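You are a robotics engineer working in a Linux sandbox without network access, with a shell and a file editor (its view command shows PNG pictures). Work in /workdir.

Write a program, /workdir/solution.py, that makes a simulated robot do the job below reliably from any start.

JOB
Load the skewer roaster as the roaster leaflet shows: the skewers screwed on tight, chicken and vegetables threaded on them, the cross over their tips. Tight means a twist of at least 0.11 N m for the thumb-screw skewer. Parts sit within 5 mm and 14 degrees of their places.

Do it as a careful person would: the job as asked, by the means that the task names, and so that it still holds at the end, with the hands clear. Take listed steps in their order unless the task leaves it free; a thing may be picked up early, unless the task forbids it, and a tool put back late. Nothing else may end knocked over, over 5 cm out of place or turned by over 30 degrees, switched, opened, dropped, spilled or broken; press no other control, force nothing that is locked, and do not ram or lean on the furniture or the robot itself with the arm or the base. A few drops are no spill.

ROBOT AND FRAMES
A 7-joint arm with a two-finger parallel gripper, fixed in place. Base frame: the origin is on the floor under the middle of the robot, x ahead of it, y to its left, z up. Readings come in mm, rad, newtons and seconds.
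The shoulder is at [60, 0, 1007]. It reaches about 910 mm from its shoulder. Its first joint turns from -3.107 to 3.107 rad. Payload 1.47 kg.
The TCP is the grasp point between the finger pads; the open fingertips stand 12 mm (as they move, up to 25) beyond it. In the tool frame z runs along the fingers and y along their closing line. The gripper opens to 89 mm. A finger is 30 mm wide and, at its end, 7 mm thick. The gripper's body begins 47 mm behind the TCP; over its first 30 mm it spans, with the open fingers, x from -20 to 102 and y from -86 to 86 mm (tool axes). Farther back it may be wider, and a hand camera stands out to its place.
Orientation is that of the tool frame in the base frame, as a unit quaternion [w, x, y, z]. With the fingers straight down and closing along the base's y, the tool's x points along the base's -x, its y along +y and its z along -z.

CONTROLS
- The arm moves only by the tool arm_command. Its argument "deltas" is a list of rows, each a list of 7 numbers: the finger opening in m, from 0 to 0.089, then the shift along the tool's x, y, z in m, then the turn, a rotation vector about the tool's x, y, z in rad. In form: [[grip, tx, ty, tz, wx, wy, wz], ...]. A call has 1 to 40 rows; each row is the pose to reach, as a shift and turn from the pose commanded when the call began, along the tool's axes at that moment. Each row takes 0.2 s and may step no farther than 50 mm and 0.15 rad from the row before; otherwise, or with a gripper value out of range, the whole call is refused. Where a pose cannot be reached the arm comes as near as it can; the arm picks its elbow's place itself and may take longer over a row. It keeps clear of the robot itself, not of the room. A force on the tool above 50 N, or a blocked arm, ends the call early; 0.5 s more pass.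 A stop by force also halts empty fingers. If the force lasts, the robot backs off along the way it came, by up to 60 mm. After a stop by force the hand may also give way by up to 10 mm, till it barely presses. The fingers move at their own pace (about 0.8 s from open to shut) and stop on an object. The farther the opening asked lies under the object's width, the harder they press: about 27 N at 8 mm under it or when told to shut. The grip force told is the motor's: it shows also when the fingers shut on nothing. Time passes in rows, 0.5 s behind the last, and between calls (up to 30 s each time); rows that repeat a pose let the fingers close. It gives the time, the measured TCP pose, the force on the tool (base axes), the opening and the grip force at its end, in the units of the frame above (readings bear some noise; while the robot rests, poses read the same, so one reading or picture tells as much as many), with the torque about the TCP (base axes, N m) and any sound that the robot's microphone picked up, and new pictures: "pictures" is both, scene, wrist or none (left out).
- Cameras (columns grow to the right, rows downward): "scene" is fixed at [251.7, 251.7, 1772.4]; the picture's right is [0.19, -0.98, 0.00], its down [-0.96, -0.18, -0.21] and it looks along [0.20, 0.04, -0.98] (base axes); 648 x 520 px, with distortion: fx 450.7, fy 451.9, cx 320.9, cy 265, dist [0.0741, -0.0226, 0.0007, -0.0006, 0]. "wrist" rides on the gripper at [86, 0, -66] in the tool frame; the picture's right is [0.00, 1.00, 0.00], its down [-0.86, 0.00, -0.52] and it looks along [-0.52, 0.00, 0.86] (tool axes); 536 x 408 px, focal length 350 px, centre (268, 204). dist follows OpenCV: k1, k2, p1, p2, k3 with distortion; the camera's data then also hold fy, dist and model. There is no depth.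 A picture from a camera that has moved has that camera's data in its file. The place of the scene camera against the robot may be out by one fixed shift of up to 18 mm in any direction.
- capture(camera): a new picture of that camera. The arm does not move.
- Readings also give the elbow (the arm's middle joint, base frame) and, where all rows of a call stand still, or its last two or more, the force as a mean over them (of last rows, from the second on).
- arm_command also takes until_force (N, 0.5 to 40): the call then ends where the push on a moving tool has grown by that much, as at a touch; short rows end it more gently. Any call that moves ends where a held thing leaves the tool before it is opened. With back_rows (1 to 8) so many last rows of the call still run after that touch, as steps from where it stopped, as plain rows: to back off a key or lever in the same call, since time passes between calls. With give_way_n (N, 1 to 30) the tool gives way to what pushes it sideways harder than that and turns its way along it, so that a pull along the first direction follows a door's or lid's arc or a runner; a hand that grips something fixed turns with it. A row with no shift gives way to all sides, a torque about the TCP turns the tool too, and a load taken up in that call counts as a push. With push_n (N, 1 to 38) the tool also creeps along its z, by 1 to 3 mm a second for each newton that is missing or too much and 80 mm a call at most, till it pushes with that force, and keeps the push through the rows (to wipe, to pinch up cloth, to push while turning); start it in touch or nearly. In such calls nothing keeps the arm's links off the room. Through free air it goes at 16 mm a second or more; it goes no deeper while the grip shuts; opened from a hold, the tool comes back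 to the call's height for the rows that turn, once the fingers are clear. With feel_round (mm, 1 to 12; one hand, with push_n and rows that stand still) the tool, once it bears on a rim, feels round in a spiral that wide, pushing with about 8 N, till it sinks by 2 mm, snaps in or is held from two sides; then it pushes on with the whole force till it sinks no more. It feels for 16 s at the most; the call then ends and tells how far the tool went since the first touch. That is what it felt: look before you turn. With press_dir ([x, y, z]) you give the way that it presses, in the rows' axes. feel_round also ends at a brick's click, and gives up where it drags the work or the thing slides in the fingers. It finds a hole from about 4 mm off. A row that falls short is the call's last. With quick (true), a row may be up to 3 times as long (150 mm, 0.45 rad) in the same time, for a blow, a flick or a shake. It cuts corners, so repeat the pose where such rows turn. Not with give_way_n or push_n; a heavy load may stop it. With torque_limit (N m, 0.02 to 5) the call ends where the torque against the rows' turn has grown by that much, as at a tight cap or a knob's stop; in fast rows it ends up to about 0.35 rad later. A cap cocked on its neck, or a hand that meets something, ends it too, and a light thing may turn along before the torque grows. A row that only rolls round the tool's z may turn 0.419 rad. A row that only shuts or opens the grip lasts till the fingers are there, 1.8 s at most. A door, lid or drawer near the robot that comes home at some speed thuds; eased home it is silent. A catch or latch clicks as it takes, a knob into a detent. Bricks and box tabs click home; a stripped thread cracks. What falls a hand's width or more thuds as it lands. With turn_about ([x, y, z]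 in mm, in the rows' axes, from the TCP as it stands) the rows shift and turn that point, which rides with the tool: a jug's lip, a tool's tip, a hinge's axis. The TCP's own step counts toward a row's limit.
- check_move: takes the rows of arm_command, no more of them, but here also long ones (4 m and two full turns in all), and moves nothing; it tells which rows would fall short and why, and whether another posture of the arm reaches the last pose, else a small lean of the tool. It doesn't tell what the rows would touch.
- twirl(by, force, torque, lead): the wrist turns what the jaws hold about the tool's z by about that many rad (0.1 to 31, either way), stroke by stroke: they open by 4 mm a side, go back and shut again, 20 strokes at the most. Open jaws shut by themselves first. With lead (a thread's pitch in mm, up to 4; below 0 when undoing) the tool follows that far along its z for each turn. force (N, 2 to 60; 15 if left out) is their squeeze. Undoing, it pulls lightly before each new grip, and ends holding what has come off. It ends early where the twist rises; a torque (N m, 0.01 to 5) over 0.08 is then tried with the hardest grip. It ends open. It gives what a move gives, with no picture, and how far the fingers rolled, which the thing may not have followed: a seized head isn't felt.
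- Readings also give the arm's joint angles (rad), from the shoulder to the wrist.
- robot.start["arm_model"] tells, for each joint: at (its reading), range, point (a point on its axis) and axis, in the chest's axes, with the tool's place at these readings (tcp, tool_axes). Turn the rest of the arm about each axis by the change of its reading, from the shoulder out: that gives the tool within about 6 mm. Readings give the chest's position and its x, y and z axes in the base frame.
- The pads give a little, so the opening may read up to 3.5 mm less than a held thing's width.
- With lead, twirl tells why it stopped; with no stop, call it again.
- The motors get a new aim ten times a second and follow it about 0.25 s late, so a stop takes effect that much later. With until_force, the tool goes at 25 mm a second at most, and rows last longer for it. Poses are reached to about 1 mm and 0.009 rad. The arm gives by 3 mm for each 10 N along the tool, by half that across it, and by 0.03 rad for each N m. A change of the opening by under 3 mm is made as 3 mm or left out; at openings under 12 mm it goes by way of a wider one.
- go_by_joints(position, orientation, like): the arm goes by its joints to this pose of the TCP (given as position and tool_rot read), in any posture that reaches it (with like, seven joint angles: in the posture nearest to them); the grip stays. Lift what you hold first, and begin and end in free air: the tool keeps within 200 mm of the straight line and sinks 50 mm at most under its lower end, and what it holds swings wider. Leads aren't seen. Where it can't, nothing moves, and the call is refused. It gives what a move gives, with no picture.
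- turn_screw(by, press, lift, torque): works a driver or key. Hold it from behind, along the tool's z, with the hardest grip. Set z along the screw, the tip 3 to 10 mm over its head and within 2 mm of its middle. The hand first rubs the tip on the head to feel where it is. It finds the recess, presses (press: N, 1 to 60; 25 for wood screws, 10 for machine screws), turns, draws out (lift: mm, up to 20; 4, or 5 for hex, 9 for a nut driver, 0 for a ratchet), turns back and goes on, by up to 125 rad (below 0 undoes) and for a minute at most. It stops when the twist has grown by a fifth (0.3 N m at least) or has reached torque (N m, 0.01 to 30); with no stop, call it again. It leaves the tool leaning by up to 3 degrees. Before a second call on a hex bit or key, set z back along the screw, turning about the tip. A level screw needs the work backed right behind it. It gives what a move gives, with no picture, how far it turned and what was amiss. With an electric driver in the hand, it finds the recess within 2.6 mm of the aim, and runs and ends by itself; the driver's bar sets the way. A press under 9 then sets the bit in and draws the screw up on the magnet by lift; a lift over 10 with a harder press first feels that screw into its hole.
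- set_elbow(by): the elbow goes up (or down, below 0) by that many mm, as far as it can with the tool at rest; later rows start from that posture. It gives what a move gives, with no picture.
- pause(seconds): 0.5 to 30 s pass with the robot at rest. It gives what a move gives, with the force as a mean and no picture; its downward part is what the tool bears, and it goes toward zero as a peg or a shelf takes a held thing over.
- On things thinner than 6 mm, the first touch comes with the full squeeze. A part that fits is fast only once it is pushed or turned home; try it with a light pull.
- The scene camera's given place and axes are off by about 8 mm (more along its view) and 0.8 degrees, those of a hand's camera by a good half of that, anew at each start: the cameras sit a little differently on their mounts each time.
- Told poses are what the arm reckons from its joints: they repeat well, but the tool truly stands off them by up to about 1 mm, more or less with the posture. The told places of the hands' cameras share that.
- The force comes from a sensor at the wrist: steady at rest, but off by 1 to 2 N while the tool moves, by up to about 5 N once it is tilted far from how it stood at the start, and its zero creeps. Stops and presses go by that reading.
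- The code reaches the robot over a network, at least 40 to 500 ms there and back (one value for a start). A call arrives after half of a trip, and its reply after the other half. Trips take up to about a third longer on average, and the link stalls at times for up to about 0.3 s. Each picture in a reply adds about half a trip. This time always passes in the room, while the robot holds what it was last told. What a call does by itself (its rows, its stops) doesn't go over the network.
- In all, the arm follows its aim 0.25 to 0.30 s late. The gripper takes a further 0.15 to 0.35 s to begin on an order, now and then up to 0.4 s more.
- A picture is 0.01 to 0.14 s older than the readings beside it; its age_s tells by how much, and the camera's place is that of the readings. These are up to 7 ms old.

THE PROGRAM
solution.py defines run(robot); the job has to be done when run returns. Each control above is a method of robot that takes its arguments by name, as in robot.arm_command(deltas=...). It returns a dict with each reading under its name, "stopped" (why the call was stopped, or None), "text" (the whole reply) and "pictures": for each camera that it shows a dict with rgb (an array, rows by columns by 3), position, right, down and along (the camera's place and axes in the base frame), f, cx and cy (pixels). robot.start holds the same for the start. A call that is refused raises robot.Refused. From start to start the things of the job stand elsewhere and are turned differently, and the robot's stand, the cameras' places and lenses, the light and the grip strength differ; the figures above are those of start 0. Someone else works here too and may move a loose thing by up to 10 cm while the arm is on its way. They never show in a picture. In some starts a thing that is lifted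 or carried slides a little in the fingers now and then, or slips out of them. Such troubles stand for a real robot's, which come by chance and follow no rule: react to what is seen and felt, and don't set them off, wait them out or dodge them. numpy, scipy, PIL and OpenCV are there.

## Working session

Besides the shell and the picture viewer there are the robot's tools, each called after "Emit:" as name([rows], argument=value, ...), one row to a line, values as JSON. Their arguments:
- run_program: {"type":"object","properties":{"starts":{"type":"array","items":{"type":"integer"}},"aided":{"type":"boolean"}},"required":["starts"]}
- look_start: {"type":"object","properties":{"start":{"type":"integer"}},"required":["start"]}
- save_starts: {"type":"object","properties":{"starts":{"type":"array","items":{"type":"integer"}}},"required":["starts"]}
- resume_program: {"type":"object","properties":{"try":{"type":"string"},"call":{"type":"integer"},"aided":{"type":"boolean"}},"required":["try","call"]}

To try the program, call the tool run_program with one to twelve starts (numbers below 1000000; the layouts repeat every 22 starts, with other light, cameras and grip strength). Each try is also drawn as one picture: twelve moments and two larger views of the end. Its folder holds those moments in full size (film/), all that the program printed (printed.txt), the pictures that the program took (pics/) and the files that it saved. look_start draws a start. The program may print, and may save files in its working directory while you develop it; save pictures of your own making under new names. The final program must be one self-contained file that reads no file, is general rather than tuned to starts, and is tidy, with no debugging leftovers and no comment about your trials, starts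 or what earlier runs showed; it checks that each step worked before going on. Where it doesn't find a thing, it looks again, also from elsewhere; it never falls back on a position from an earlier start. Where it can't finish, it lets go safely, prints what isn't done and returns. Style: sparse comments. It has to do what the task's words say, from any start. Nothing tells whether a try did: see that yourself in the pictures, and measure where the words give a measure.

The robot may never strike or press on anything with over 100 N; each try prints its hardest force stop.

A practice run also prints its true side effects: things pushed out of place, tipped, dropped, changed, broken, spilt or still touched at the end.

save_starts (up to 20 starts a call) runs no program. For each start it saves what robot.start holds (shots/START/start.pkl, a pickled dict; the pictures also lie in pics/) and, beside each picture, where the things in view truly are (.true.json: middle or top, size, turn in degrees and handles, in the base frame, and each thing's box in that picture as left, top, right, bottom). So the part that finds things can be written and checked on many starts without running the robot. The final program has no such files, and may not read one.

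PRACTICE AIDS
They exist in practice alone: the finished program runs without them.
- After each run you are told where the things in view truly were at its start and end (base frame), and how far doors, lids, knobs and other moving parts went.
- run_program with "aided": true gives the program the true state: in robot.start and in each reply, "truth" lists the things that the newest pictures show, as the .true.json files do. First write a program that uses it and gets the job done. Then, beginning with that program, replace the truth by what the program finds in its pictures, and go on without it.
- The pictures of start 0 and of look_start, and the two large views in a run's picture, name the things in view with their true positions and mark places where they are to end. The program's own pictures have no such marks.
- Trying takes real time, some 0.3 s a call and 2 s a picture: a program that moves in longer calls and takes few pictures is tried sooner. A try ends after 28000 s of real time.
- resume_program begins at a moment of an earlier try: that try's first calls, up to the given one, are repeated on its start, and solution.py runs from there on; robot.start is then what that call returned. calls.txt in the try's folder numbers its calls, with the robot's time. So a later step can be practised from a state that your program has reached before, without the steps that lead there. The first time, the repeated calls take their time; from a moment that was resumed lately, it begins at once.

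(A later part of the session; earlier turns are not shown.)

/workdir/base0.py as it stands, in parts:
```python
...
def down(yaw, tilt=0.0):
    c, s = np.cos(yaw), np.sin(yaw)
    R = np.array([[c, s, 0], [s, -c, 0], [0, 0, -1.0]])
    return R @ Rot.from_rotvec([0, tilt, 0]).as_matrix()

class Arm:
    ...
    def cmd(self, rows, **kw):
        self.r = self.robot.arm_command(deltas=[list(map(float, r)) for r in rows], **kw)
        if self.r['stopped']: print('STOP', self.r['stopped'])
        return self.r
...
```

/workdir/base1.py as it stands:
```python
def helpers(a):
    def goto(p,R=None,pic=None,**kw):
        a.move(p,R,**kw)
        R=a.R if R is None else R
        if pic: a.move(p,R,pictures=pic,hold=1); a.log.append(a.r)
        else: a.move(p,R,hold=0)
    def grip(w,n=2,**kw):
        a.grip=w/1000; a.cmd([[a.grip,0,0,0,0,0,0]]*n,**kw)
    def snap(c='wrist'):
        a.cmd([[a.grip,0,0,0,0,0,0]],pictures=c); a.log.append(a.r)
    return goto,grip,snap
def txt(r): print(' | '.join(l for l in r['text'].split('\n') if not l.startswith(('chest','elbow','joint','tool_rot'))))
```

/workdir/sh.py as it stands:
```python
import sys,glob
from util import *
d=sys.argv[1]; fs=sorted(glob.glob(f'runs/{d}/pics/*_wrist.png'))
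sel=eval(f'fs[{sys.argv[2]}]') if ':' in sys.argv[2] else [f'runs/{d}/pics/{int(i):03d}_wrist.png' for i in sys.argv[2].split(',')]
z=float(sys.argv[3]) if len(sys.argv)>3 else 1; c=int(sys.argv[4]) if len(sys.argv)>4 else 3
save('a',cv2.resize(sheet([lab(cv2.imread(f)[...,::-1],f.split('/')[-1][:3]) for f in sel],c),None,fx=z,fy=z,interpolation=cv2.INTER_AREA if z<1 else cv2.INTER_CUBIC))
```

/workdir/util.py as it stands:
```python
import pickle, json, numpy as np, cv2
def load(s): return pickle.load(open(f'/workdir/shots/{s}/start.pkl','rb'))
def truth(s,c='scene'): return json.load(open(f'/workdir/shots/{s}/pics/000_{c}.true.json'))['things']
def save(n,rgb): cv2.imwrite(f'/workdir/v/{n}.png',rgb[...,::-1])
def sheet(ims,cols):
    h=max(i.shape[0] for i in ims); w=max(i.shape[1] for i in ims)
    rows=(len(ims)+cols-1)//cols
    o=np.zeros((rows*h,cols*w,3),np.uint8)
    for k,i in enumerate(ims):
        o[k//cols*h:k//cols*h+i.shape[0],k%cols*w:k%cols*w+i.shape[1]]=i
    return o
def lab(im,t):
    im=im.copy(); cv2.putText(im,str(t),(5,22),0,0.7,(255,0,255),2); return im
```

View /workdir/v/a.png

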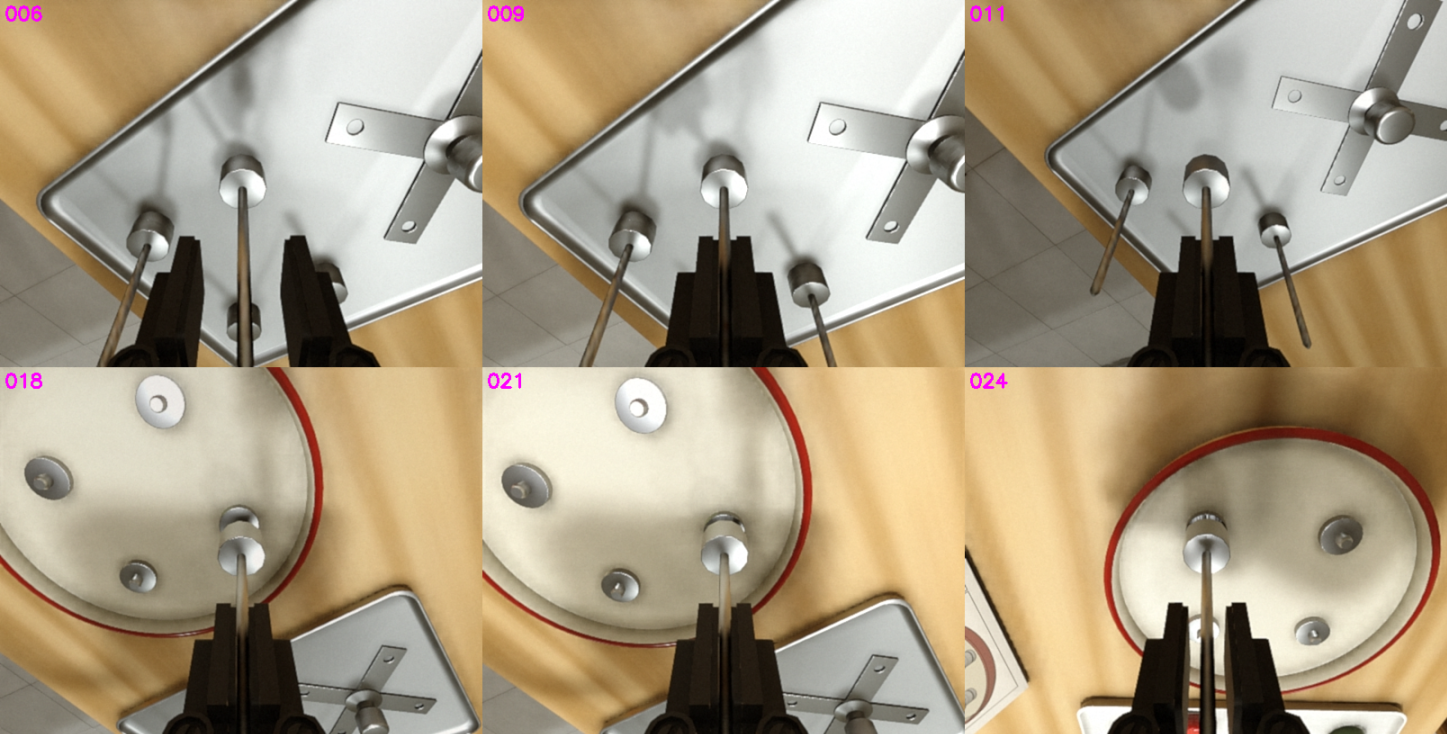

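```bash
cd /workdir; { cat base0.py base1.py; cat <<'E'
def run(robot):
    a = Arm(robot); goto,grip,snap=helpers(a)
    a.r=robot.twirl(by=31,force=30,torque=0.16,lead=1.5); txt(a.r)
    a.grip=a.r['gripper_width']/1000
    snap(); txt(a.r)
    a.r=robot.twirl(by=3,force=60,torque=0.2,lead=1.5); txt(a.r)
    a.grip=a.r['gripper_width']/1000
    snap(); txt(a.r)
    grip(0,3); txt(a.r)
    for k in range(8):
        a.cmd([[0,0,0,0,0,0,0.03]]*3); print(a.r['torque'],a.r['force'],a.r['joint angles'][6],a.r['grip_force'])
    grip(20,3)
    snap()
E
} > solution.py
```

```text
(no output)
```

Emit:
resume_program(try="runs/006_start0", call=19)

```text
start 0: the program ran to its end; ended at 174 s after 15 calls; force stops 0; side effects: none; picture: runs/007_start0/film.png
truly, at the start (base frame, mm): spiced chicken chunk middle [354.0, 585.0, 758.0], turned -64.0 degrees; spiced chicken chunk middle [513.0, 624.0, 754.0], turned -115.0 degrees; red pepper chunk middle [486.0, 508.0, 752.0], turned -45.0 degrees; spiced chicken chunk middle [199.0, 541.0, 754.0], turned 166.0 degrees; spiced chicken chunk middle [384.0, 511.0, 758.0], turned 20.0 degrees; courgette round middle [387.0, 409.0, 752.0], turned -25.0 degrees; spiced chicken chunk middle [291.0, 559.0, 758.0], turned 75.0 degrees; spiced chicken chunk middle [334.0, 462.0, 758.0], turned 45.0 degrees; courgette round middle [338.0, 359.0, 752.0], turned -5.0 degrees; spiced chicken chunk middle [232.0, 465.0, 758.0], turned 30.0 degrees; spiced chicken chunk middle [285.0, 429.0, 758.0], turned -19.0 degrees; red pepper chunk middle [453.0, 452.0, 752.0], turned 130.0 degrees; top cross middle [758.0, 157.0, 761.0], turned -41.0 degrees; thumb-screw skewer middle [608.0, 58.0, 800.0],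 turned -41.0 degrees; thumb-screw skewer middle [684.0, -7.0, 800.0], turned -41.0 degrees; thumb-screw skewer middle [652.0, 109.0, 800.0], turned -41.0 degrees
truly, at the end (base frame, mm): spiced chicken chunk middle [354.0, 585.0, 758.0], turned -64.0 degrees; spiced chicken chunk middle [513.0, 624.0, 754.0], turned -115.0 degrees; red pepper chunk middle [486.0, 508.0, 752.0], turned -45.0 degrees; spiced chicken chunk middle [199.0, 541.0, 754.0], turned 166.0 degrees; spiced chicken chunk middle [384.0, 511.0, 758.0], turned 20.0 degrees; courgette round middle [387.0, 409.0, 752.0], turned -25.0 degrees; spiced chicken chunk middle [291.0, 559.0, 758.0], turned 75.0 degrees; spiced chicken chunk middle [334.0, 462.0, 758.0], turned 45.0 degrees; courgette round middle [338.0, 359.0, 752.0], turned -5.0 degrees; spiced chicken chunk middle [232.0, 465.0, 758.0], turned 30.0 degrees; spiced chicken chunk middle [285.0, 429.0, 758.0], turned -19.0 degrees; red pepper chunk middle [453.0, 452.0, 752.0], turned 130.0 degrees; top cross middle [758.0, 157.0, 761.0], turned -41.0 degrees; thumb-screw skewer middle [608.0, 58.0, 800.0], turned -41.0 degrees; thumb-screw skewer middle [684.0, -7.0, 800.0], turned -41.0 degrees; thumb-screw skewer middle [600.0, 302.0, 808.0], turned -80.0 degrees
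time: 130.5 | position: [601.3, 301.6, 850.2] | force: [0.2, 0.1, -0.2] | mean force: [0.09, 0.1, 0.0] | torque: [-0.01, 0.04, 0.0] | gripper_width: 12.7 | grip_force: 0.1 | fingers rolled: 17.628 | strokes: 7
time: 131.4 | position: [601.3, 301.6, 850.1] | force: [0.1, 0.1, -0.2] | mean force: [0.19, 0.13, 0.05] | torque: [-0.03, 0.03, 0.0] | gripper_width: 12.7 | grip_force: 0.0
time: 159.3 | position: [601.8, 301.3, 849.9] | force: [0.2, 0.1, 0.0] | mean force: [0.36, 0.22, -0.02] | torque: [-0.01, 0.03, 0.0] | gripper_width: 12.7 | grip_force: 0.1 | fingers rolled: 3.002 | strokes: 3
time: 160.1 | position: [601.8, 301.3, 849.8] | force: [0.2, -0.1, 0.0] | mean force: [0.28, 0.18, -0.01] | torque: [0.01, 0.04, 0.0] | gripper_width: 12.7 | grip_force: 0.0
time: 162.0 | position: [601.8, 301.4, 849.8] | force: [0.5, 0.5, -0.2] | mean force: [0.38, 0.29, -0.02] | torque: [-0.07, 0.07, -0.01] | gripper_width: 4.8 | grip_force: 25.2
[-0.1, 0.07, 0.02] [0.6, 0.4, -0.1] 0.955 25.0
[-0.08, 0.06, 0.01] [0.5, 0.3, -0.1] 0.979 25.2
[-0.02, 0.07, 0.01] [0.5, 0.1, -0.1] 1.009 25.9
[-0.04, 0.08, 0.02] [0.4, 0.4, 0.0] 1.038 25.7
[-0.01, 0.07, 0.02] [0.3, 0.2, -0.2] 1.063 25.7
[-0.01, 0.02, 0.02] [0.1, 0.2, -0.3] 1.089 25.5
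[-0.01, 0.06, 0.02] [0.4, 0.1, -0.1] 1.122 25.5
[-0.04, 0.04, 0.01] [0.4, 0.1, -0.2] 1.147 25.5
```

```bash
cd /workdir; { cat base0.py base1.py; cat <<'E'
def run(robot):
    a = Arm(robot); goto,grip,snap=helpers(a)
    for k in range(2):
        a.r=robot.twirl(by=14,force=30,torque=0.16,lead=1.25); txt(a.r); print({k:v for k,v in a.r.items() if k not in('text','pictures')})
        if a.r['stopped']: break
    a.grip=a.r['gripper_width']/1000
    snap(); txt(a.r)
    grip(0,3); txt(a.r)
    for k in range(8):
        a.cmd([[0,0,0,0,0,0,0.03]]*3); print(a.r['torque'],a.r['force'],a.r['joint angles'][6],a.r['grip_force'])
    grip(20,3)
    snap()
E
} > solution.py
```

```text
(no output)
```

Emit:
resume_program(try="runs/007_start0", call=23)

```text
start 0: the program ran to its end; ended at 294 s after 14 calls; force stops 0; side effects: none; picture: runs/008_start0/film.png
truly, at the start (base frame, mm): spiced chicken chunk middle [354.0, 585.0, 758.0], turned -64.0 degrees; spiced chicken chunk middle [513.0, 624.0, 754.0], turned -115.0 degrees; red pepper chunk middle [486.0, 508.0, 752.0], turned -45.0 degrees; spiced chicken chunk middle [199.0, 541.0, 754.0], turned 166.0 degrees; spiced chicken chunk middle [384.0, 511.0, 758.0], turned 20.0 degrees; courgette round middle [387.0, 409.0, 752.0], turned -25.0 degrees; spiced chicken chunk middle [291.0, 559.0, 758.0], turned 75.0 degrees; spiced chicken chunk middle [334.0, 462.0, 758.0], turned 45.0 degrees; courgette round middle [338.0, 359.0, 752.0], turned -5.0 degrees; spiced chicken chunk middle [232.0, 465.0, 758.0], turned 30.0 degrees; spiced chicken chunk middle [285.0, 429.0, 758.0], turned -19.0 degrees; red pepper chunk middle [453.0, 452.0, 752.0], turned 130.0 degrees; top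 cross middle [758.0, 157.0, 761.0], turned -41.0 degrees; thumb-screw skewer middle [608.0, 58.0, 800.0], turned -41.0 degrees; thumb-screw skewer middle [684.0, -7.0, 800.0], turned -41.0 degrees; thumb-screw skewer middle [652.0, 109.0, 800.0], turned -41.0 degrees
truly, at the end (base frame, mm): spiced chicken chunk middle [354.0, 585.0, 758.0], turned -64.0 degrees; spiced chicken chunk middle [513.0, 624.0, 754.0], turned -115.0 degrees; red pepper chunk middle [486.0, 508.0, 752.0], turned -45.0 degrees; spiced chicken chunk middle [199.0, 541.0, 754.0], turned 166.0 degrees; spiced chicken chunk middle [384.0, 511.0, 758.0], turned 20.0 degrees; courgette round middle [387.0, 409.0, 752.0], turned -25.0 degrees; spiced chicken chunk middle [291.0, 559.0, 758.0], turned 75.0 degrees; spiced chicken chunk middle [334.0, 462.0, 758.0], turned 45.0 degrees; courgette round middle [338.0, 359.0, 752.0], turned -5.0 degrees; spiced chicken chunk middle [232.0, 465.0, 758.0], turned 30.0 degrees; spiced chicken chunk middle [285.0, 429.0, 758.0], turned -19.0 degrees; red pepper chunk middle [453.0, 452.0, 752.0], turned 130.0 degrees; top cross middle [758.0, 157.0, 761.0], turned -41.0 degrees; thumb-screw skewer middle [608.0, 58.0, 800.0], turned -41.0 degrees; thumb-screw skewer middle [684.0, -7.0, 800.0], turned -41.0 degrees; thumb-screw skewer middle [600.0, 302.0, 807.0], turned -8.0 degrees
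time: 213.2 | position: [601.4, 300.8, 849.0] | force: [0.5, 0.2, -0.5] | mean force: [0.0, -0.04, -0.31] | torque: [-0.03, 0.07, 0.01] | gripper_width: 12.7 | grip_force: 0.1 | fingers rolled: 13.998 | strokes: 6
{'stopped': None, 'time': 213.2, 'position': [601.4, 300.8, 849.0], 'tool_rot': [0.004, -0.588, 0.809, 0.018], 'force': [0.5, 0.2, -0.5], 'mean force': [0.0, -0.04, -0.31], 'torque': [-0.03, 0.07, 0.01], 'gripper_width': 12.7, 'grip_force': 0.1, 'joint angles': [0.693, 0.632, -0.255, 1.522, 0.22, 1.011, 2.253], 'elbow': [233.0, 126.1, 1212.9], 'chest position': [-0.1, -0.1, 1007.0], 'chest axes': [[1.0, 0.0, 0.0], [0.0, 1.0, 0.0], [0.0, 0.0, 1.0]], 'fingers rolled': 13.998, 'strokes': 6}
time: 278.5 | position: [600.7, 300.5, 850.4] | force: [0.0, 0.0, -0.3] | mean force: [0.05, 0.41, -0.3] | torque: [0.0, 0.0, 0.0] | gripper_width: 12.7 | grip_force: 0.1 | fingers rolled: 13.998 | strokes: 6
{'stopped': None, 'time': 278.5, 'position': [600.7, 300.5, 850.4], 'tool_rot': [-0.004, 0.996, -0.09, -0.01], 'force': [0.0, 0.0, -0.3], 'mean force': [0.05, 0.41, -0.3], 'torque': [0.0, 0.0, 0.0], 'gripper_width': 12.7, 'grip_force': 0.1, 'joint angles': [0.461, 0.627, 0.054, 1.503, -0.017, 1.026, 0.693], 'elbow': [251.1, 98.1, 1213.9], 'chest position': [-0.1, -0.1, 1007.0], 'chest axes': [[1.0, 0.0, 0.0], [0.0, 1.0, 0.0], [0.0, 0.0, 1.0]], 'fingers rolled': 13.998, 'strokes': 6}
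time: 279.4 | position: [600.6, 300.5, 850.4] | force: [0.2, -0.1, -0.2] | mean force: [0.0, -0.03, -0.24] | torque: [0.01, 0.03, 0.0] | gripper_width: 12.7 | grip_force: 0.1
time: 281.2 | position: [600.5, 301.3, 850.7] | force: [0.9, 2.5, -0.2] | mean force: [0.77, 1.52, -0.27] | torque: [-0.01, -0.03, 0.0] | gripper_width: 4.8 | grip_force: 25.7
[-0.02, 0.04, 0.01] [0.3, 0.9, -0.3] 0.717 25.1
[0.02, 0.02, 0.01] [0.3, 2.5, -0.3] 0.747 25.1
[-0.01, 0.04, 0.01] [0.6, 3.1, -0.5] 0.777 25.5
[0.02, 0.05, 0.0] [0.5, 2.8, -0.2] 0.799 25.5
[0.08, 0.01, 0.02] [0.1, 3.0, -0.3] 0.836 25.1
[0.06, 0.03, 0.02] [0.4, 2.9, -0.3] 0.859 26.0
[0.01, 0.04, 0.03] [0.3, 3.3, -0.5] 0.887 26.3
[0.09, -0.05, 0.03] [2.0, 3.7, -0.4] 0.918 25.0
```

```bash
cd /workdir; cat runs/008_start0/calls.txt | tail -15 | head -5; { cat base0.py base1.py; cat <<'E'
def run(robot):
    a = Arm(robot); goto,grip,snap=helpers(a)
    a.grip=0.0127
    goto([600.8,302.0,842],down(np.radians(60)))
    for kw in [dict(by=3,force=60,torque=0.13,lead=1.25),dict(by=3,force=60,torque=0.05),dict(by=3,force=60),dict(by=3,force=15,torque=0.13)]:
        a.r=robot.twirl(**kw); print(kw); txt(a.r)
    a.grip=a.r['gripper_width']/1000
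    goto([600.8,302.0,842],down(np.radians(100)))
    grip(0,3); txt(a.r)
    for lim in (0.02,0.04,0.06,0.09):
        a.cmd([[0,0,0,0,0,0,0.1*k] for k in range(1,5)],torque_limit=lim); print(lim,a.r['torque'],a.r['force'],a.r['joint angles'][6],a.r['grip_force'])
    grip(20,3)
    snap()
E
} > solution.py
```

```text
23 160.1 s arm_command
24 213.2 s twirl
25 278.5 s twirl
26 279.4 s arm_command
27 281.2 s arm_command
```

Emit:
resume_program(try="runs/008_start0", call=24)

```text
start 0: the program ran to its end; ended at 316 s after 15 calls; force stops 0; side effects: none; picture: runs/009_start0/film.png
truly, at the start (base frame, mm): spiced chicken chunk middle [354.0, 585.0, 758.0], turned -64.0 degrees; spiced chicken chunk middle [513.0, 624.0, 754.0], turned -115.0 degrees; red pepper chunk middle [486.0, 508.0, 752.0], turned -45.0 degrees; spiced chicken chunk middle [199.0, 541.0, 754.0], turned 166.0 degrees; spiced chicken chunk middle [384.0, 511.0, 758.0], turned 20.0 degrees; courgette round middle [387.0, 409.0, 752.0], turned -25.0 degrees; spiced chicken chunk middle [291.0, 559.0, 758.0], turned 75.0 degrees; spiced chicken chunk middle [334.0, 462.0, 758.0], turned 45.0 degrees; courgette round middle [338.0, 359.0, 752.0], turned -5.0 degrees; spiced chicken chunk middle [232.0, 465.0, 758.0], turned 30.0 degrees; spiced chicken chunk middle [285.0, 429.0, 758.0], turned -19.0 degrees; red pepper chunk middle [453.0, 452.0, 752.0], turned 130.0 degrees; top cross middle [758.0, 157.0, 761.0], turned -41.0 degrees; thumb-screw skewer middle [608.0, 58.0, 800.0], turned -41.0 degrees; thumb-screw skewer middle [684.0, -7.0, 800.0], turned -41.0 degrees; thumb-screw skewer middle [652.0, 109.0, 800.0], turned -41.0 degrees
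truly, at the end (base frame, mm): spiced chicken chunk middle [354.0, 585.0, 758.0], turned -64.0 degrees; spiced chicken chunk middle [513.0, 624.0, 754.0], turned -115.0 degrees; red pepper chunk middle [486.0, 508.0, 752.0], turned -45.0 degrees; spiced chicken chunk middle [199.0, 541.0, 754.0], turned 166.0 degrees; spiced chicken chunk middle [384.0, 511.0, 758.0], turned 20.0 degrees; spiced chicken chunk middle [291.0, 559.0, 758.0], turned 75.0 degrees; spiced chicken chunk middle [334.0, 462.0, 758.0], turned 45.0 degrees; spiced chicken chunk middle [232.0, 465.0, 758.0], turned 30.0 degrees; red pepper chunk middle [453.0, 452.0, 752.0], turned 130.0 degrees; top cross middle [758.0, 157.0, 761.0], turned -41.0 degrees; thumb-screw skewer middle [608.0, 58.0, 800.0], turned -41.0 degrees; thumb-screw skewer middle [684.0, -7.0, 800.0], turned -41.0 degrees; thumb-screw skewer middle [601.0, 301.0, 807.0], turned -8.0 degrees; thumb-screw skewer middle [728.0, 44.0, 800.0], turned -41.0 degrees; cast-iron roaster dish middle [544.0, 302.0, 750.0], turned -46.0 degrees; steel tray middle [714.0, 105.0, 745.0], turned -41.0 degrees
{'by': 3, 'force': 60, 'torque': 0.13, 'lead': 1.25}
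time: 228.0 | position: [601.0, 302.0, 841.8] | force: [0.2, 0.4, -0.4] | mean force: [0.47, 0.25, -0.29] | torque: [-0.06, 0.03, 0.0] | gripper_width: 12.7 | grip_force: 0.0 | fingers rolled: 3.002 | strokes: 2
{'by': 3, 'force': 60, 'torque': 0.05}
time: 255.6 | position: [601.4, 301.6, 841.8] | force: [0.0, 0.3, -0.3] | mean force: [0.02, 0.28, -0.28] | torque: [-0.04, 0.0, 0.0] | gripper_width: 12.7 | grip_force: 0.0 | fingers rolled: 3.002 | strokes: 3
{'by': 3, 'force': 60}
time: 281.1 | position: [601.2, 301.6, 841.7] | force: [0.3, -0.1, -0.4] | mean force: [0.23, 0.03, -0.23] | torque: [0.02, 0.04, 0.0] | gripper_width: 12.7 | grip_force: 0.1 | fingers rolled: 3.002 | strokes: 3
{'by': 3, 'force': 15, 'torque': 0.13}
time: 304.0 | position: [601.0, 301.5, 841.1] | force: [0.1, 0.0, -0.2] | mean force: [0.21, 0.03, -0.25] | torque: [-0.01, 0.02, 0.01] | gripper_width: 12.7 | grip_force: 0.1 | fingers rolled: 3.002 | strokes: 3
time: 309.8 | position: [600.7, 300.8, 841.7] | force: [-0.5, -2.3, -0.6] | mean force: [-0.37, -1.72, -0.37] | torque: [-0.09, 0.02, 0.0] | gripper_width: 4.8 | grip_force: 24.8
0.02 [-0.06, 0.02, 0.01] [-0.6, -2.5, -0.3] 3.058 25.3
0.04 [-0.03, 0.01, 0.01] [-0.7, -2.7, -0.3] 3.058 25.3
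0.06 [-0.04, 0.05, 0.01] [-0.4, -2.7, -0.4] 3.058 25.4
0.09 [-0.05, 0.04, 0.02] [-0.4, -2.6, -0.3] 3.058 25.0
```

```bash
cd /workdir; cat > base0.py <<'E'
import numpy as np, cv2, pickle
from scipy.spatial.transform import Rotation as Rot
def rv(w): return Rot.from_rotvec(w).as_matrix()
def wrap(a): return (a+np.pi)%(2*np.pi)-np.pi
def down(yaw, tilt=0.0):
    c, s = np.cos(yaw), np.sin(yaw)
    return np.array([[c, s, 0], [s, -c, 0], [0, 0, -1.0]]) @ rv([0, tilt, 0])
def az(p): return np.arctan2(p[1],p[0]-60)
def txt(r): print(' | '.join(l for l in r['text'].split('\n') if not l.startswith(('chest','elbow','joint','tool_rot'))))
class Arm:
    def __init__(self, robot):
        self.robot = robot; self.r = robot.start; self.grip = self.r['gripper_width']/1000 if self.r['grip_force']<3 else 0; self.log=[]
    @property
    def p(self): return np.array(self.r['position'], float)
    @property
    def R(self):
        w, x, y, z = self.r['tool_rot']; return Rot.from_quat([x, y, z, w]).as_matrix()
    @property
    def yaw(self): return np.arctan2(-self.R[0,1],self.R[1,1])*1.0+np.pi if False else np.arctan2(self.R[0,1],-self.R[1,1])
    def cmd(self, rows, **kw):
        self.r = self.robot.arm_command(deltas=[list(map(float, r)) for r in rows], **kw)
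        if self.r['stopped']: print('STOP', self.r['stopped'][:90])
        return self.r
    def move(self, p, yaw=None, tilt=0, step=40, turn=0.14, hold=1, **kw):
        p=np.array(p,float); y0=self.yaw; yaw=y0 if yaw is None else yaw
        free=self.r['joint angles'][6]+wrap(az(p)-az(self.p))
        dy=free+wrap(yaw-y0-free)
        e=Rot.from_matrix(down(y0).T@self.R).as_rotvec(); e1=np.array([0,tilt,0])
        n = max(1, int(np.ceil(max(np.linalg.norm(p-self.p) / step, (abs(dy)+np.linalg.norm(e1-e)) / turn))))
        P=[(self.p+(p-self.p)*k/n, down(y0+dy*k/n)@rv(e+(e1-e)*k/n)) for k in range(1,n+1)]
        p0,R0=self.p,self.R
        for i in range(0,n,20):
            rows=[[self.grip,*(R0.T@(q-p0)/1000),*Rot.from_matrix(R0.T@R).as_rotvec()] for q,R in P[i:i+20]]
            last=i+20>=n
            self.cmd(rows+[rows[-1]]*(hold if last else 0),**(kw if last else {})); p0,R0=P[min(i+19,n-1)]
    def goto(self,p,yaw=None,tilt=0,pic=False,**kw):
        yaw=self.yaw if yaw is None else yaw
        self.move(p,yaw,tilt,**kw)
        for k in range(3):
            e=np.array(p)-self.p
            if abs(e).max()<0.25: break
            self.move(p,yaw,tilt,hold=0)
        if k==2: print('goto err',np.round(np.array(p)-self.p,1))
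        if pic: self.snap()
    def jaws(self,w,n=2,**kw):
        self.grip=w/1000; self.cmd([[self.grip,0,0,0,0,0,0]]*n,**kw)
    def snap(self,c='wrist'):
        self.cmd([[self.grip,0,0,0,0,0,0]],pictures=c); self.log.append(self.r)
E
{ cat base0.py; cat <<'E'
def run(robot):
    a = Arm(robot)
    a.jaws(40)
    s=np.array([600.7,301.8,0])
    a.goto(s+[0,0,900],pic=True)
    yaw=np.radians(10); tilt=-0.36
    R=down(yaw,tilt); c=np.array([-5,0,15])
    a.goto(s+[0,0,890]-R@c,yaw,tilt,pic=True); print(a.R.round(2))
    a.move(s+[0,0,790]-R@c,yaw,tilt,step=5,until_force=4,hold=0); txt(a.r)
    a.goto(s+[0,0,790]-R@c,yaw,tilt,pic=True)
    a.move(s+[0,0,750]-R@c,yaw,tilt,step=2.1,until_force=3,hold=0); txt(a.r); print('touch',a.p+a.R@c)
    z=(a.p+a.R@c)[2]+3
    a.goto(s+[0,0,z]-R@c,yaw,tilt,pic=True); txt(a.r)
    F0=np.array(a.r['force'])
    a.jaws(0,3); txt(a.r); a.snap('both')
    for k in range(14):
        w=a.R.T@[0,0,-0.03]
        a.cmd([[0,0,0,0,*w]]*3,turn_about=list(a.R.T@(s+[0,0,762]-a.p)))
        F=np.array(a.r['mean force'])-F0; T=np.array(a.r['torque'])
        tz=T[2]+np.cross((a.p-s)/1000,F)[2]
        print(round(a.yaw,3),F.round(1),T,round(tz,3),a.r['gripper_width'],a.r['grip_force'],a.r.get('sound'))
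        if tz>0.2: break
    a.snap('both')
    a.jaws(40,3); txt(a.r)
    a.move(a.p+[0,0,130],a.yaw,tilt,step=20); a.snap()
    pickle.dump(a.log, open('log.pkl','wb'))
E
} > solution.py
```

```text
(no output)
```

Emit:
resume_program(try="runs/008_start0", call=24)

```text
start 0: the program ran to its end; ended at 269 s after 43 calls; force stops 0; side effects: none; picture: runs/010_start0/film.png
truly, at the start (base frame, mm): spiced chicken chunk middle [354.0, 585.0, 758.0], turned -64.0 degrees; spiced chicken chunk middle [513.0, 624.0, 754.0], turned -115.0 degrees; red pepper chunk middle [486.0, 508.0, 752.0], turned -45.0 degrees; spiced chicken chunk middle [199.0, 541.0, 754.0], turned 166.0 degrees; spiced chicken chunk middle [384.0, 511.0, 758.0], turned 20.0 degrees; courgette round middle [387.0, 409.0, 752.0], turned -25.0 degrees; spiced chicken chunk middle [291.0, 559.0, 758.0], turned 75.0 degrees; spiced chicken chunk middle [334.0, 462.0, 758.0], turned 45.0 degrees; courgette round middle [338.0, 359.0, 752.0], turned -5.0 degrees; spiced chicken chunk middle [232.0, 465.0, 758.0], turned 30.0 degrees; spiced chicken chunk middle [285.0, 429.0, 758.0], turned -19.0 degrees; red pepper chunk middle [453.0, 452.0, 752.0], turned 130.0 degrees; top cross middle [758.0, 157.0, 761.0], turned -41.0 degrees; thumb-screw skewer middle [608.0, 58.0, 800.0], turned -41.0 degrees; thumb-screw skewer middle [684.0, -7.0, 800.0], turned -41.0 degrees; thumb-screw skewer middle [652.0, 109.0, 800.0], turned -41.0 degrees
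truly, at the end (base frame, mm): spiced chicken chunk middle [354.0, 585.0, 758.0], turned -64.0 degrees; spiced chicken chunk middle [513.0, 624.0, 754.0], turned -115.0 degrees; red pepper chunk middle [486.0, 508.0, 752.0], turned -45.0 degrees; spiced chicken chunk middle [199.0, 541.0, 754.0], turned 166.0 degrees; spiced chicken chunk middle [384.0, 511.0, 758.0], turned 20.0 degrees; courgette round middle [387.0, 409.0, 752.0], turned -25.0 degrees; spiced chicken chunk middle [291.0, 559.0, 758.0], turned 75.0 degrees; spiced chicken chunk middle [334.0, 462.0, 758.0], turned 45.0 degrees; courgette round middle [338.0, 359.0, 752.0], turned -5.0 degrees; spiced chicken chunk middle [232.0, 465.0, 758.0], turned 30.0 degrees; spiced chicken chunk middle [285.0, 429.0, 758.0], turned -19.0 degrees; red pepper chunk middle [453.0, 452.0, 752.0], turned 130.0 degrees; top cross middle [758.0, 157.0, 761.0], turned -41.0 degrees; thumb-screw skewer middle [684.0, -7.0, 800.0], turned -41.0 degrees; thumb-screw skewer middle [600.0, 302.0, 807.0], turned -31.0 degrees; thumb-screw skewer middle [728.0, 44.0, 800.0], turned -41.0 degrees
goto err [-0.4  0.2 -0.9]
goto err [3.1 1.5 0.7]
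[[ 0.94  0.1  -0.34]
 [ 0.09 -0.99 -0.04]
 [-0.34  0.   -0.94]]
time: 231.6 | position: [610.2, 304.0, 801.8] | force: [-0.4, -0.1, 0.1] | torque: [0.01, -0.08, 0.0] | gripper_width: 40.1 | grip_force: 0.0
goto err [-0.8  0.2  0.4]
STOP stopped in row 16: the force on the tool changed by as much as was asked; the commanded po
time: 239.7 | position: [610.7, 303.1, 774.5] | force: [-0.4, -0.3, 0.2] | torque: [0.02, -0.02, -0.01] | gripper_width: 40.1 | grip_force: 0.0 | stopped in row 16: the force on the tool changed by as much as was asked; the commanded pose now lies on the row's line, as far along as the tool got
touch [600.8704833  301.36865496 762.23692348]
goto err [-0.1 -0.9  0.9]
time: 244.1 | position: [610.1, 304.1, 777.1] | force: [-0.2, 0.1, -0.4] | mean force: [-0.08, 0.1, -0.29] | torque: [-0.02, -0.03, 0.01] | gripper_width: 40.1 | grip_force: 0.1
time: 245.8 | position: [610.5, 303.1, 777.2] | force: [0.0, -2.4, 0.0] | mean force: [-0.06, -1.25, -0.07] | torque: [-0.07, -0.05, 0.03] | gripper_width: 25.3 | grip_force: 27.1
0.15 [ 1.7 -1.   0.2] [-0.2  -0.08  0.08] 0.069 25.3 26.5 None
0.118 [ 0.2 -2.2  0.4] [ 0.03 -0.01  0.1 ] 0.078 25.3 27.2 None
0.089 [ 0.6 -3.   0.2] [ 0.05 -0.05  0.1 ] 0.07 25.3 27.2 None
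0.063 [ 0.5 -2.6  0.1] [0.04 0.02 0.12] 0.094 25.3 26.8 None
0.029 [ 0.5 -1.5  0.2] [ 0.01 -0.01  0.13] 0.115 25.3 26.8 None
0.0 [ 0.3 -2.7  0.3] [ 0.   -0.03  0.16] 0.134 25.3 26.7 None
-0.029 [ 0.2 -1.9  0.2] [ 0.02 -0.02  0.15] 0.131 25.3 26.8 None
-0.059 [ 1.  -0.8  0.2] [0.01 0.   0.16] 0.153 25.3 26.9 None
-0.094 [ 0.3 -1.5  0.2] [0.02 0.01 0.15] 0.136 25.3 27.1 None
-0.119 [ 0.8 -1.8  0.1] [-0.01  0.01  0.19] 0.173 25.3 27.3 None
-0.147 [ 0.8 -1.4  0.2] [ 0.01 -0.03  0.19] 0.178 25.3 26.9 None
-0.178 [ 0.6 -0.7  0.1] [-0.01 -0.01  0.18] 0.174 25.3 27.0 None
-0.206 [ 0.5 -0.9  0. ] [-0.02  0.    0.19] 0.182 25.3 26.4 None
-0.237 [ 0.5 -0.3  0.2] [-0.03 -0.06  0.19] 0.188 25.3 27.0 None
time: 266.3 | position: [610.1, 299.8, 777.0] | force: [-0.1, 0.0, -0.5] | mean force: [-0.08, -0.08, -0.33] | torque: [0.01, 0.01, 0.0] | gripper_width: 40.1 | grip_force: 0.2
```

```bash
cd /workdir; d=$(ls runs | tail -1); python3 sh.py $d 1: 0.8 4
```

```text
(no output)
```

View /workdir/v/a.png

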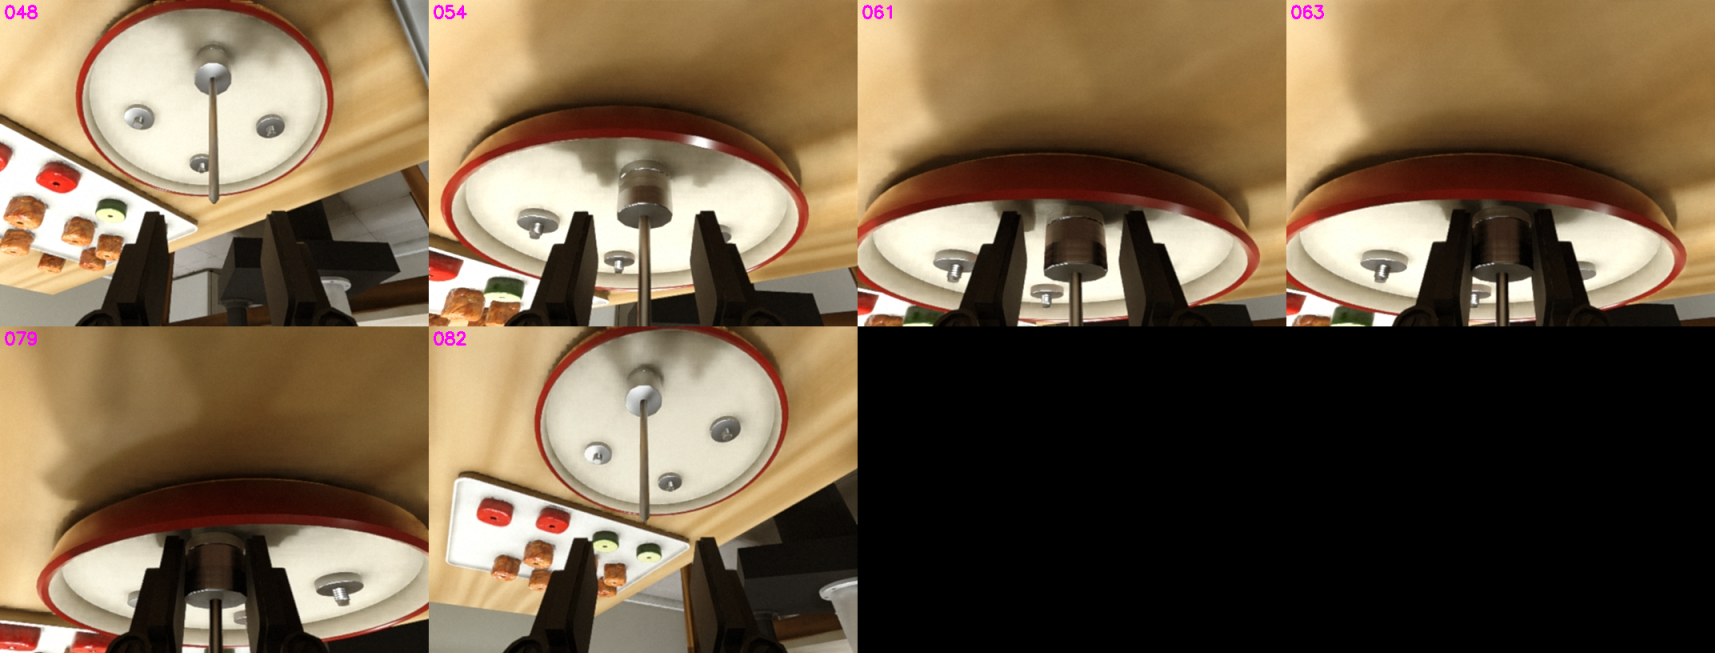

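```bash
cd /workdir; { cat base0.py; cat <<'E'
def run(robot):
    a = Arm(robot)
    a.move([500,330,920],np.radians(100),hold=0)
    def sh(t): print(t,a.r['time'],a.r['position'],a.r['tool_rot'],a.r['joint angles'])
    sh('arr')
    for k in range(2): a.jaws(40,1); sh('hold')
    for ax in (1,3):
      p0=a.p; o=[]
      for d in [0.3]*7+[-0.3]*9:
        r=[a.grip,0,0,0,0,0,0]; r[ax]=d/1000; a.cmd([r]); o.append((a.R.T@(a.p-p0)).round(1).tolist())
      print(ax,o)
    o=[]; R0=a.R
    for d in [0.002]*6+[-0.002]*8:
        a.cmd([[a.grip,0,0,0,0,d,0]]); o.append(int(Rot.from_matrix(R0.T@a.R).as_rotvec()[1]*1000))
    print(o)
    a.move([450,400,860],np.radians(40),hold=0); sh('arr')
    for k in range(2): a.jaws(40,1); sh('hold')
    for k in range(4): a.move([450,400,860],np.radians(40),hold=0); sh('corr')
E
} > solution.py
```

```text
(no output)
```

Emit:
resume_program(try="runs/010_start0", call=67)

```text
start 0: the program ran to its end; ended at 320 s after 56 calls; force stops 0; side effects: none; picture: runs/011_start0/film.png
truly, at the start (base frame, mm): spiced chicken chunk middle [354.0, 585.0, 758.0], turned -64.0 degrees; spiced chicken chunk middle [513.0, 624.0, 754.0], turned -115.0 degrees; red pepper chunk middle [486.0, 508.0, 752.0], turned -45.0 degrees; spiced chicken chunk middle [199.0, 541.0, 754.0], turned 166.0 degrees; spiced chicken chunk middle [384.0, 511.0, 758.0], turned 20.0 degrees; courgette round middle [387.0, 409.0, 752.0], turned -25.0 degrees; spiced chicken chunk middle [291.0, 559.0, 758.0], turned 75.0 degrees; spiced chicken chunk middle [334.0, 462.0, 758.0], turned 45.0 degrees; courgette round middle [338.0, 359.0, 752.0], turned -5.0 degrees; spiced chicken chunk middle [232.0, 465.0, 758.0],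 turned 30.0 degrees; spiced chicken chunk middle [285.0, 429.0, 758.0], turned -19.0 degrees; red pepper chunk middle [453.0, 452.0, 752.0], turned 130.0 degrees; top cross middle [758.0, 157.0, 761.0], turned -41.0 degrees; thumb-screw skewer middle [608.0, 58.0, 800.0], turned -41.0 degrees; thumb-screw skewer middle [684.0, -7.0, 800.0], turned -41.0 degrees; thumb-screw skewer middle [652.0, 109.0, 800.0], turned -41.0 degrees
truly, at the end (base frame, mm): spiced chicken chunk middle [354.0, 585.0, 758.0], turned -64.0 degrees; spiced chicken chunk middle [513.0, 624.0, 754.0], turned -115.0 degrees; red pepper chunk middle [486.0, 508.0, 752.0], turned -45.0 degrees; spiced chicken chunk middle [199.0, 541.0, 754.0], turned 166.0 degrees; spiced chicken chunk middle [384.0, 511.0, 758.0], turned 20.0 degrees; courgette round middle [387.0, 409.0, 752.0], turned -25.0 degrees; spiced chicken chunk middle [291.0, 559.0, 758.0], turned 75.0 degrees; spiced chicken chunk middle [334.0, 462.0, 758.0], turned 45.0 degrees; courgette round middle [338.0, 359.0, 752.0], turned -5.0 degrees; spiced chicken chunk middle [232.0, 465.0, 758.0], turned 30.0 degrees; spiced chicken chunk middle [285.0, 429.0, 758.0], turned -19.0 degrees; red pepper chunk middle [453.0, 452.0, 752.0], turned 130.0 degrees; top cross middle [758.0, 157.0, 761.0], turned -41.0 degrees; thumb-screw skewer middle [608.0, 58.0, 800.0], turned -41.0 degrees; thumb-screw skewer middle [684.0, -7.0, 800.0], turned -41.0 degrees; thumb-screw skewer middle [600.0, 302.0, 807.0], turned -31.0 degrees
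arr 273.5 [500.4, 329.7, 920.2] [0.0, 0.642, 0.766, 0.001] [0.291, 0.326, 0.396, 1.787, -0.143, 1.052, -1.009]
hold 274.4 [500.6, 329.6, 920.0] [0.0, 0.642, 0.766, 0.001] [0.291, 0.328, 0.396, 1.787, -0.143, 1.052, -1.007]
hold 275.2 [500.6, 329.6, 920.0] [0.0, 0.642, 0.766, 0.001] [0.291, 0.328, 0.396, 1.787, -0.143, 1.052, -1.007]
1 [[0.0, 0.0, 0.0], [1.0, -0.1, 0.0], [0.9, -0.0, 0.0], [0.9, -0.0, 0.0], [1.8, -0.3, -0.1], [1.8, -0.2, -0.1], [1.8, -0.2, -0.2], [1.8, -0.2, -0.1], [1.8, -0.2, -0.1], [1.0, -0.0, -0.2], [1.0, -0.1, -0.2], [1.0, -0.0, -0.1], [1.0, -0.1, -0.2], [-0.2, -0.3, -0.1], [-0.2, -0.3, -0.1], [-0.1, -0.4, -0.1]]
3 [[-0.1, -0.0, -0.0], [-0.1, 0.2, 1.1], [-0.1, 0.2, 1.0], [-0.0, 0.2, 1.0], [-0.1, 0.1, 1.8], [-0.1, 0.1, 1.7], [-0.1, 0.1, 1.7], [-0.1, 0.1, 1.7], [-0.0, 0.1, 1.7], [-0.0, 0.1, 1.7], [0.1, 0.2, 0.8], [-0.0, 0.2, 0.9], [-0.0, 0.2, 0.9], [-0.1, 0.3, -0.1], [-0.2, 0.3, 0.0], [-0.2, 0.3, 0.0]]
[0, 0, 0, 8, 8, 8, 8, 8, 8, 0, 0, 0, 0, 0]
arr 315.1 [450.2, 399.3, 860.4] [0.002, 0.94, 0.342, -0.001] [0.559, 0.422, 0.269, 1.817, -0.14, 0.925, 0.192]
hold 315.9 [450.0, 399.3, 860.3] [0.001, 0.939, 0.343, -0.001] [0.559, 0.422, 0.271, 1.817, -0.14, 0.925, 0.19]
hold 316.7 [450.0, 399.3, 860.3] [0.002, 0.939, 0.344, -0.001] [0.559, 0.422, 0.271, 1.817, -0.14, 0.925, 0.19]
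corr 317.5 [450.1, 400.3, 860.2] [0.001, 0.941, 0.34, -0.001] [0.562, 0.424, 0.269, 1.813, -0.14, 0.925, 0.201]
corr 318.4 [450.2, 400.3, 860.3] [-0.003, 0.939, 0.344, -0.001] [0.555, 0.421, 0.274, 1.82, -0.133, 0.916, 0.185]
corr 319.2 [450.1, 400.1, 859.3] [0.003, 0.941, 0.34, 0.003] [0.564, 0.421, 0.267, 1.824, -0.145, 0.913, 0.206]
corr 320.0 [449.6, 399.6, 860.0] [0.002, 0.939, 0.343, -0.001] [0.559, 0.422, 0.271, 1.817, -0.14, 0.925, 0.192]
```

```bash
cd /workdir; python3 - <<'E'
s=open('base0.py').read()
i=s.index('    def move('); j=s.index('    def jaws(')
s=s[:i]+'''    def follow(self,P,**kw):
        for i in range(0,len(P),24):
            p0,R0=self.aim; part=P[i:i+24]; last=i+24>=len(P)
            rows=[[self.grip,*(R0.T@(q-p0)/1000),*Rot.from_matrix(R0.T@R).as_rotvec()] for q,R in part]
            self.cmd(rows,**{k:v for k,v in kw.items() if last or k!='pictures'}); self.aim=part[-1]
            if self.r['stopped']: self.aim=(self.p,self.R); return
    def path(self,p,yaw,tilt,step,turn=0.13):
        p0,R0=self.aim; y0=np.arctan2(R0[0,1],-R0[1,1])
        free=self.r['joint angles'][6]+wrap(az(p)-az(p0)); dy=free+wrap(yaw-y0-free)
        e=Rot.from_matrix(down(y0).T@R0).as_rotvec(); e1=np.array([0,tilt,0])
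        n = max(1, int(np.ceil(max(np.linalg.norm(p-p0) / step, (abs(dy)+np.linalg.norm(e1-e)) / turn))))
        return [(p0+(p-p0)*k/n, down(y0+dy*k/n)@rv(e+(e1-e)*k/n)) for k in range(1,n+1)]
    def move(self,p,yaw=None,tilt=0,step=40,**kw):
        self.follow(self.path(np.array(p,float),self.yaw if yaw is None else yaw,tilt,step),**kw)
    def goto(self,p,yaw=None,tilt=0,pic=False,step=40):
        yaw=self.yaw if yaw is None else yaw; p=np.array(p,float); R=down(yaw,tilt); E=[]
        for k in range(3):
            self.follow(self.path(p+[0,0,3],yaw+0.025,tilt,step)+[(p,R)]*2); self.aim=(self.p,self.R)
            e=p-self.p; w=Rot.from_matrix(self.R.T@R).as_rotvec(); E.append((e.round(1).tolist(),(w*1000).round().tolist()))
            if abs(e).max()<0.3 and abs(w).max()<0.003: break
        print('goto',E)
        if pic: self.snap()
'''+s[j:]
s=s.replace("self.log=[]","self.log=[]; self.aim=(self.p,self.R)")
open('base0.py','w').write(s)
E
{ cat base0.py; cat <<'E'
def run(robot):
    a = Arm(robot)
    s=np.array([600.5,301.9,0])
    for c,top,yaw,deep,off in [((384,511),772,110,16,(0,0)),((453,452),760,130,12,(1.5,0)),((334,462),772,135,16,(0,-2.5))]:
        y=np.radians(yaw); a.grip=0.056
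        a.move([*a.p[:2],930]); a.move([*c,930],y)
        a.goto([*c,850],y,pic=True)
        z=top-deep+23.5
        a.move([*c,z],y,step=10); a.snap()
        for w in (42,39,36,33,30):
            a.jaws(w,2); print(w,a.r['gripper_width'],a.r['grip_force'])
            if a.r['grip_force']>15: break
        a.snap()
        a.move([*c,930],y); y=np.radians(135); a.move(s+[0,0,930],y)
        h=z-top+(28 if top==772 else 16)
        q=s+[*off,0]
        a.goto(q+[0,0,863+h+6],y,pic=True); txt(a.r)
        a.move(q+[0,0,863+h-14],y,step=2,until_force=3); txt(a.r)
        if not a.r['stopped']: a.move(q+[0,0,805],y,step=5,until_force=3); txt(a.r)
        a.snap()
        a.jaws(50,3); txt(a.r); a.snap()
    a.move([*a.p[:2],930]); a.snap()
    pickle.dump(a.log, open('log.pkl','wb'))
E
} > solution.py
```

```text
(no output)
```

Emit:
resume_program(try="runs/010_start0", call=67)

```text
start 0: the program ran to its end; ended at 375 s after 73 calls; force stops 0; side effects: none; picture: runs/012_start0/film.png
truly, at the start (base frame, mm): spiced chicken chunk middle [354.0, 585.0, 758.0], turned -64.0 degrees; spiced chicken chunk middle [513.0, 624.0, 754.0], turned -115.0 degrees; red pepper chunk middle [486.0, 508.0, 752.0], turned -45.0 degrees; spiced chicken chunk middle [199.0, 541.0, 754.0], turned 166.0 degrees; spiced chicken chunk middle [384.0, 511.0, 758.0], turned 20.0 degrees; courgette round middle [387.0, 409.0, 752.0], turned -25.0 degrees; spiced chicken chunk middle [291.0, 559.0, 758.0], turned 75.0 degrees; spiced chicken chunk middle [334.0, 462.0, 758.0], turned 45.0 degrees; courgette round middle [338.0, 359.0, 752.0], turned -5.0 degrees; spiced chicken chunk middle [232.0, 465.0, 758.0], turned 30.0 degrees; spiced chicken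 chunk middle [285.0, 429.0, 758.0], turned -19.0 degrees; red pepper chunk middle [453.0, 452.0, 752.0], turned 130.0 degrees; top cross middle [758.0, 157.0, 761.0], turned -41.0 degrees; thumb-screw skewer middle [608.0, 58.0, 800.0], turned -41.0 degrees; thumb-screw skewer middle [684.0, -7.0, 800.0], turned -41.0 degrees; thumb-screw skewer middle [652.0, 109.0, 800.0], turned -41.0 degrees
truly, at the end (base frame, mm): spiced chicken chunk middle [354.0, 585.0, 758.0], turned -64.0 degrees; spiced chicken chunk middle [513.0, 624.0, 754.0], turned -115.0 degrees; red pepper chunk middle [486.0, 508.0, 752.0], turned -45.0 degrees; spiced chicken chunk middle [199.0, 541.0, 754.0], turned 166.0 degrees; spiced chicken chunk middle [601.0, 303.0, 783.0], turned 45.0 degrees; courgette round middle [387.0, 409.0, 752.0], turned -25.0 degrees; spiced chicken chunk middle [291.0, 559.0, 758.0], turned 75.0 degrees; spiced chicken chunk middle [600.0, 303.0, 827.0], turned 30.0 degrees; courgette round middle [338.0, 359.0, 752.0], turned -5.0 degrees; spiced chicken chunk middle [232.0, 465.0, 758.0], turned 30.0 degrees; spiced chicken chunk middle [276.0, 413.0, 758.0], turned -14.0 degrees; red pepper chunk middle [601.0, 302.0, 805.0], turned 143.0 degrees; top cross middle [758.0, 157.0, 761.0], turned -41.0 degrees; thumb-screw skewer middle [608.0, 58.0, 800.0], turned -41.0 degrees; thumb-screw skewer middle [684.0, -7.0, 800.0], turned -41.0 degrees; thumb-screw skewer middle [600.0, 302.0, 807.0], turned -31.0 degrees
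opped in row 16: the force on the tool changed by as much as was asked; the commanded pose now lies on the row's line, as far along as the tool got
time: 307.5 | position: [601.4, 302.3, 817.4] | force: [0.2, -0.1, 0.0] | mean force: [0.0, -0.05, -0.21] | torque: [0.02, 0.02, 0.01] | gripper_width: 50.4 | grip_force: 0.0
goto [([-0.5, -0.2, 0.1], [6.0, -1.0, -1.0]), ([0.7, -0.2, -0.4], [2.0, -5.0, 4.0]), ([-0.4, 0.2, 0.5], [-4.0, 2.0, -5.0])]
42 42.4 0.0
39 39.1 0.1
36 36.5 15.4
STOP stopped in row 1: the held thing left the tool; the commanded pose is now the measured one
goto [([-0.1, -1.0, -0.6], [-2.0, 1.0, 6.0]), ([-0.2, -0.1, -0.7], [-3.0, 3.0, -3.0]), ([-0.4, 0.4, 0.7], [3.0, -3.0, 4.0])]
time: 334.4 | position: [602.5, 301.5, 895.9] | force: [0.4, -0.1, -0.2] | mean force: [0.26, -0.02, -0.43] | torque: [0.01, 0.06, 0.0] | gripper_width: 37.2 | grip_force: 3.9
STOP stopped in row 7: the force on the tool changed by as much as was asked; the commanded pos
time: 336.4 | position: [601.9, 302.2, 886.3] | force: [0.1, -0.1, -0.6] | torque: [0.01, 0.03, 0.01] | gripper_width: 37.2 | grip_force: 4.2 | stopped in row 7: the force on the tool changed by as much as was asked; the commanded pose now lies on the row's line, as far along as the tool got
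time: 339.1 | position: [602.0, 302.2, 886.8] | force: [0.2, 0.1, -0.2] | mean force: [0.16, -0.06, -0.36] | torque: [-0.01, 0.04, 0.01] | gripper_width: 50.0 | grip_force: 0.1
goto [([-0.9, -0.9, -0.2], [-6.0, 2.0, -5.0]), ([-0.3, -0.2, -0.1], [9.0, 1.0, 1.0]), ([0.4, -0.2, 0.2], [-3.0, 3.0, -0.0])]
42 41.6 0.0
39 38.4 0.0
36 37.2 3.3
33 36.5 10.5
30 35.9 14.5
goto [([0.1, 1.2, 1.7], [-1.0, -2.0, 4.0]), ([0.1, -0.2, -0.5], [-1.0, -2.0, -2.0]), ([-0.6, -0.5, -0.2], [-1.0, -2.0, -2.0])]
time: 367.5 | position: [601.0, 299.9, 904.6] | force: [0.2, 0.2, -0.5] | mean force: [0.21, 0.04, -0.42] | torque: [-0.02, 0.03, 0.0] | gripper_width: 35.9 | grip_force: 15.1
STOP stopped in row 7: the force on the tool changed by as much as was asked; the commanded pos
time: 369.6 | position: [600.1, 300.2, 895.9] | force: [-0.5, 1.3, -0.4] | torque: [0.08, 0.03, 0.0] | gripper_width: 35.9 | grip_force: 14.4 | stopped in row 7: the force on the tool changed by as much as was asked; the commanded pose now lies on the row's line, as far along as the tool got
time: 372.1 | position: [600.4, 299.2, 896.2] | force: [0.1, 0.0, -0.3] | mean force: [0.03, 0.31, -0.26] | torque: [0.01, 0.0, 0.01] | gripper_width: 50.4 | grip_force: 0.0
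```

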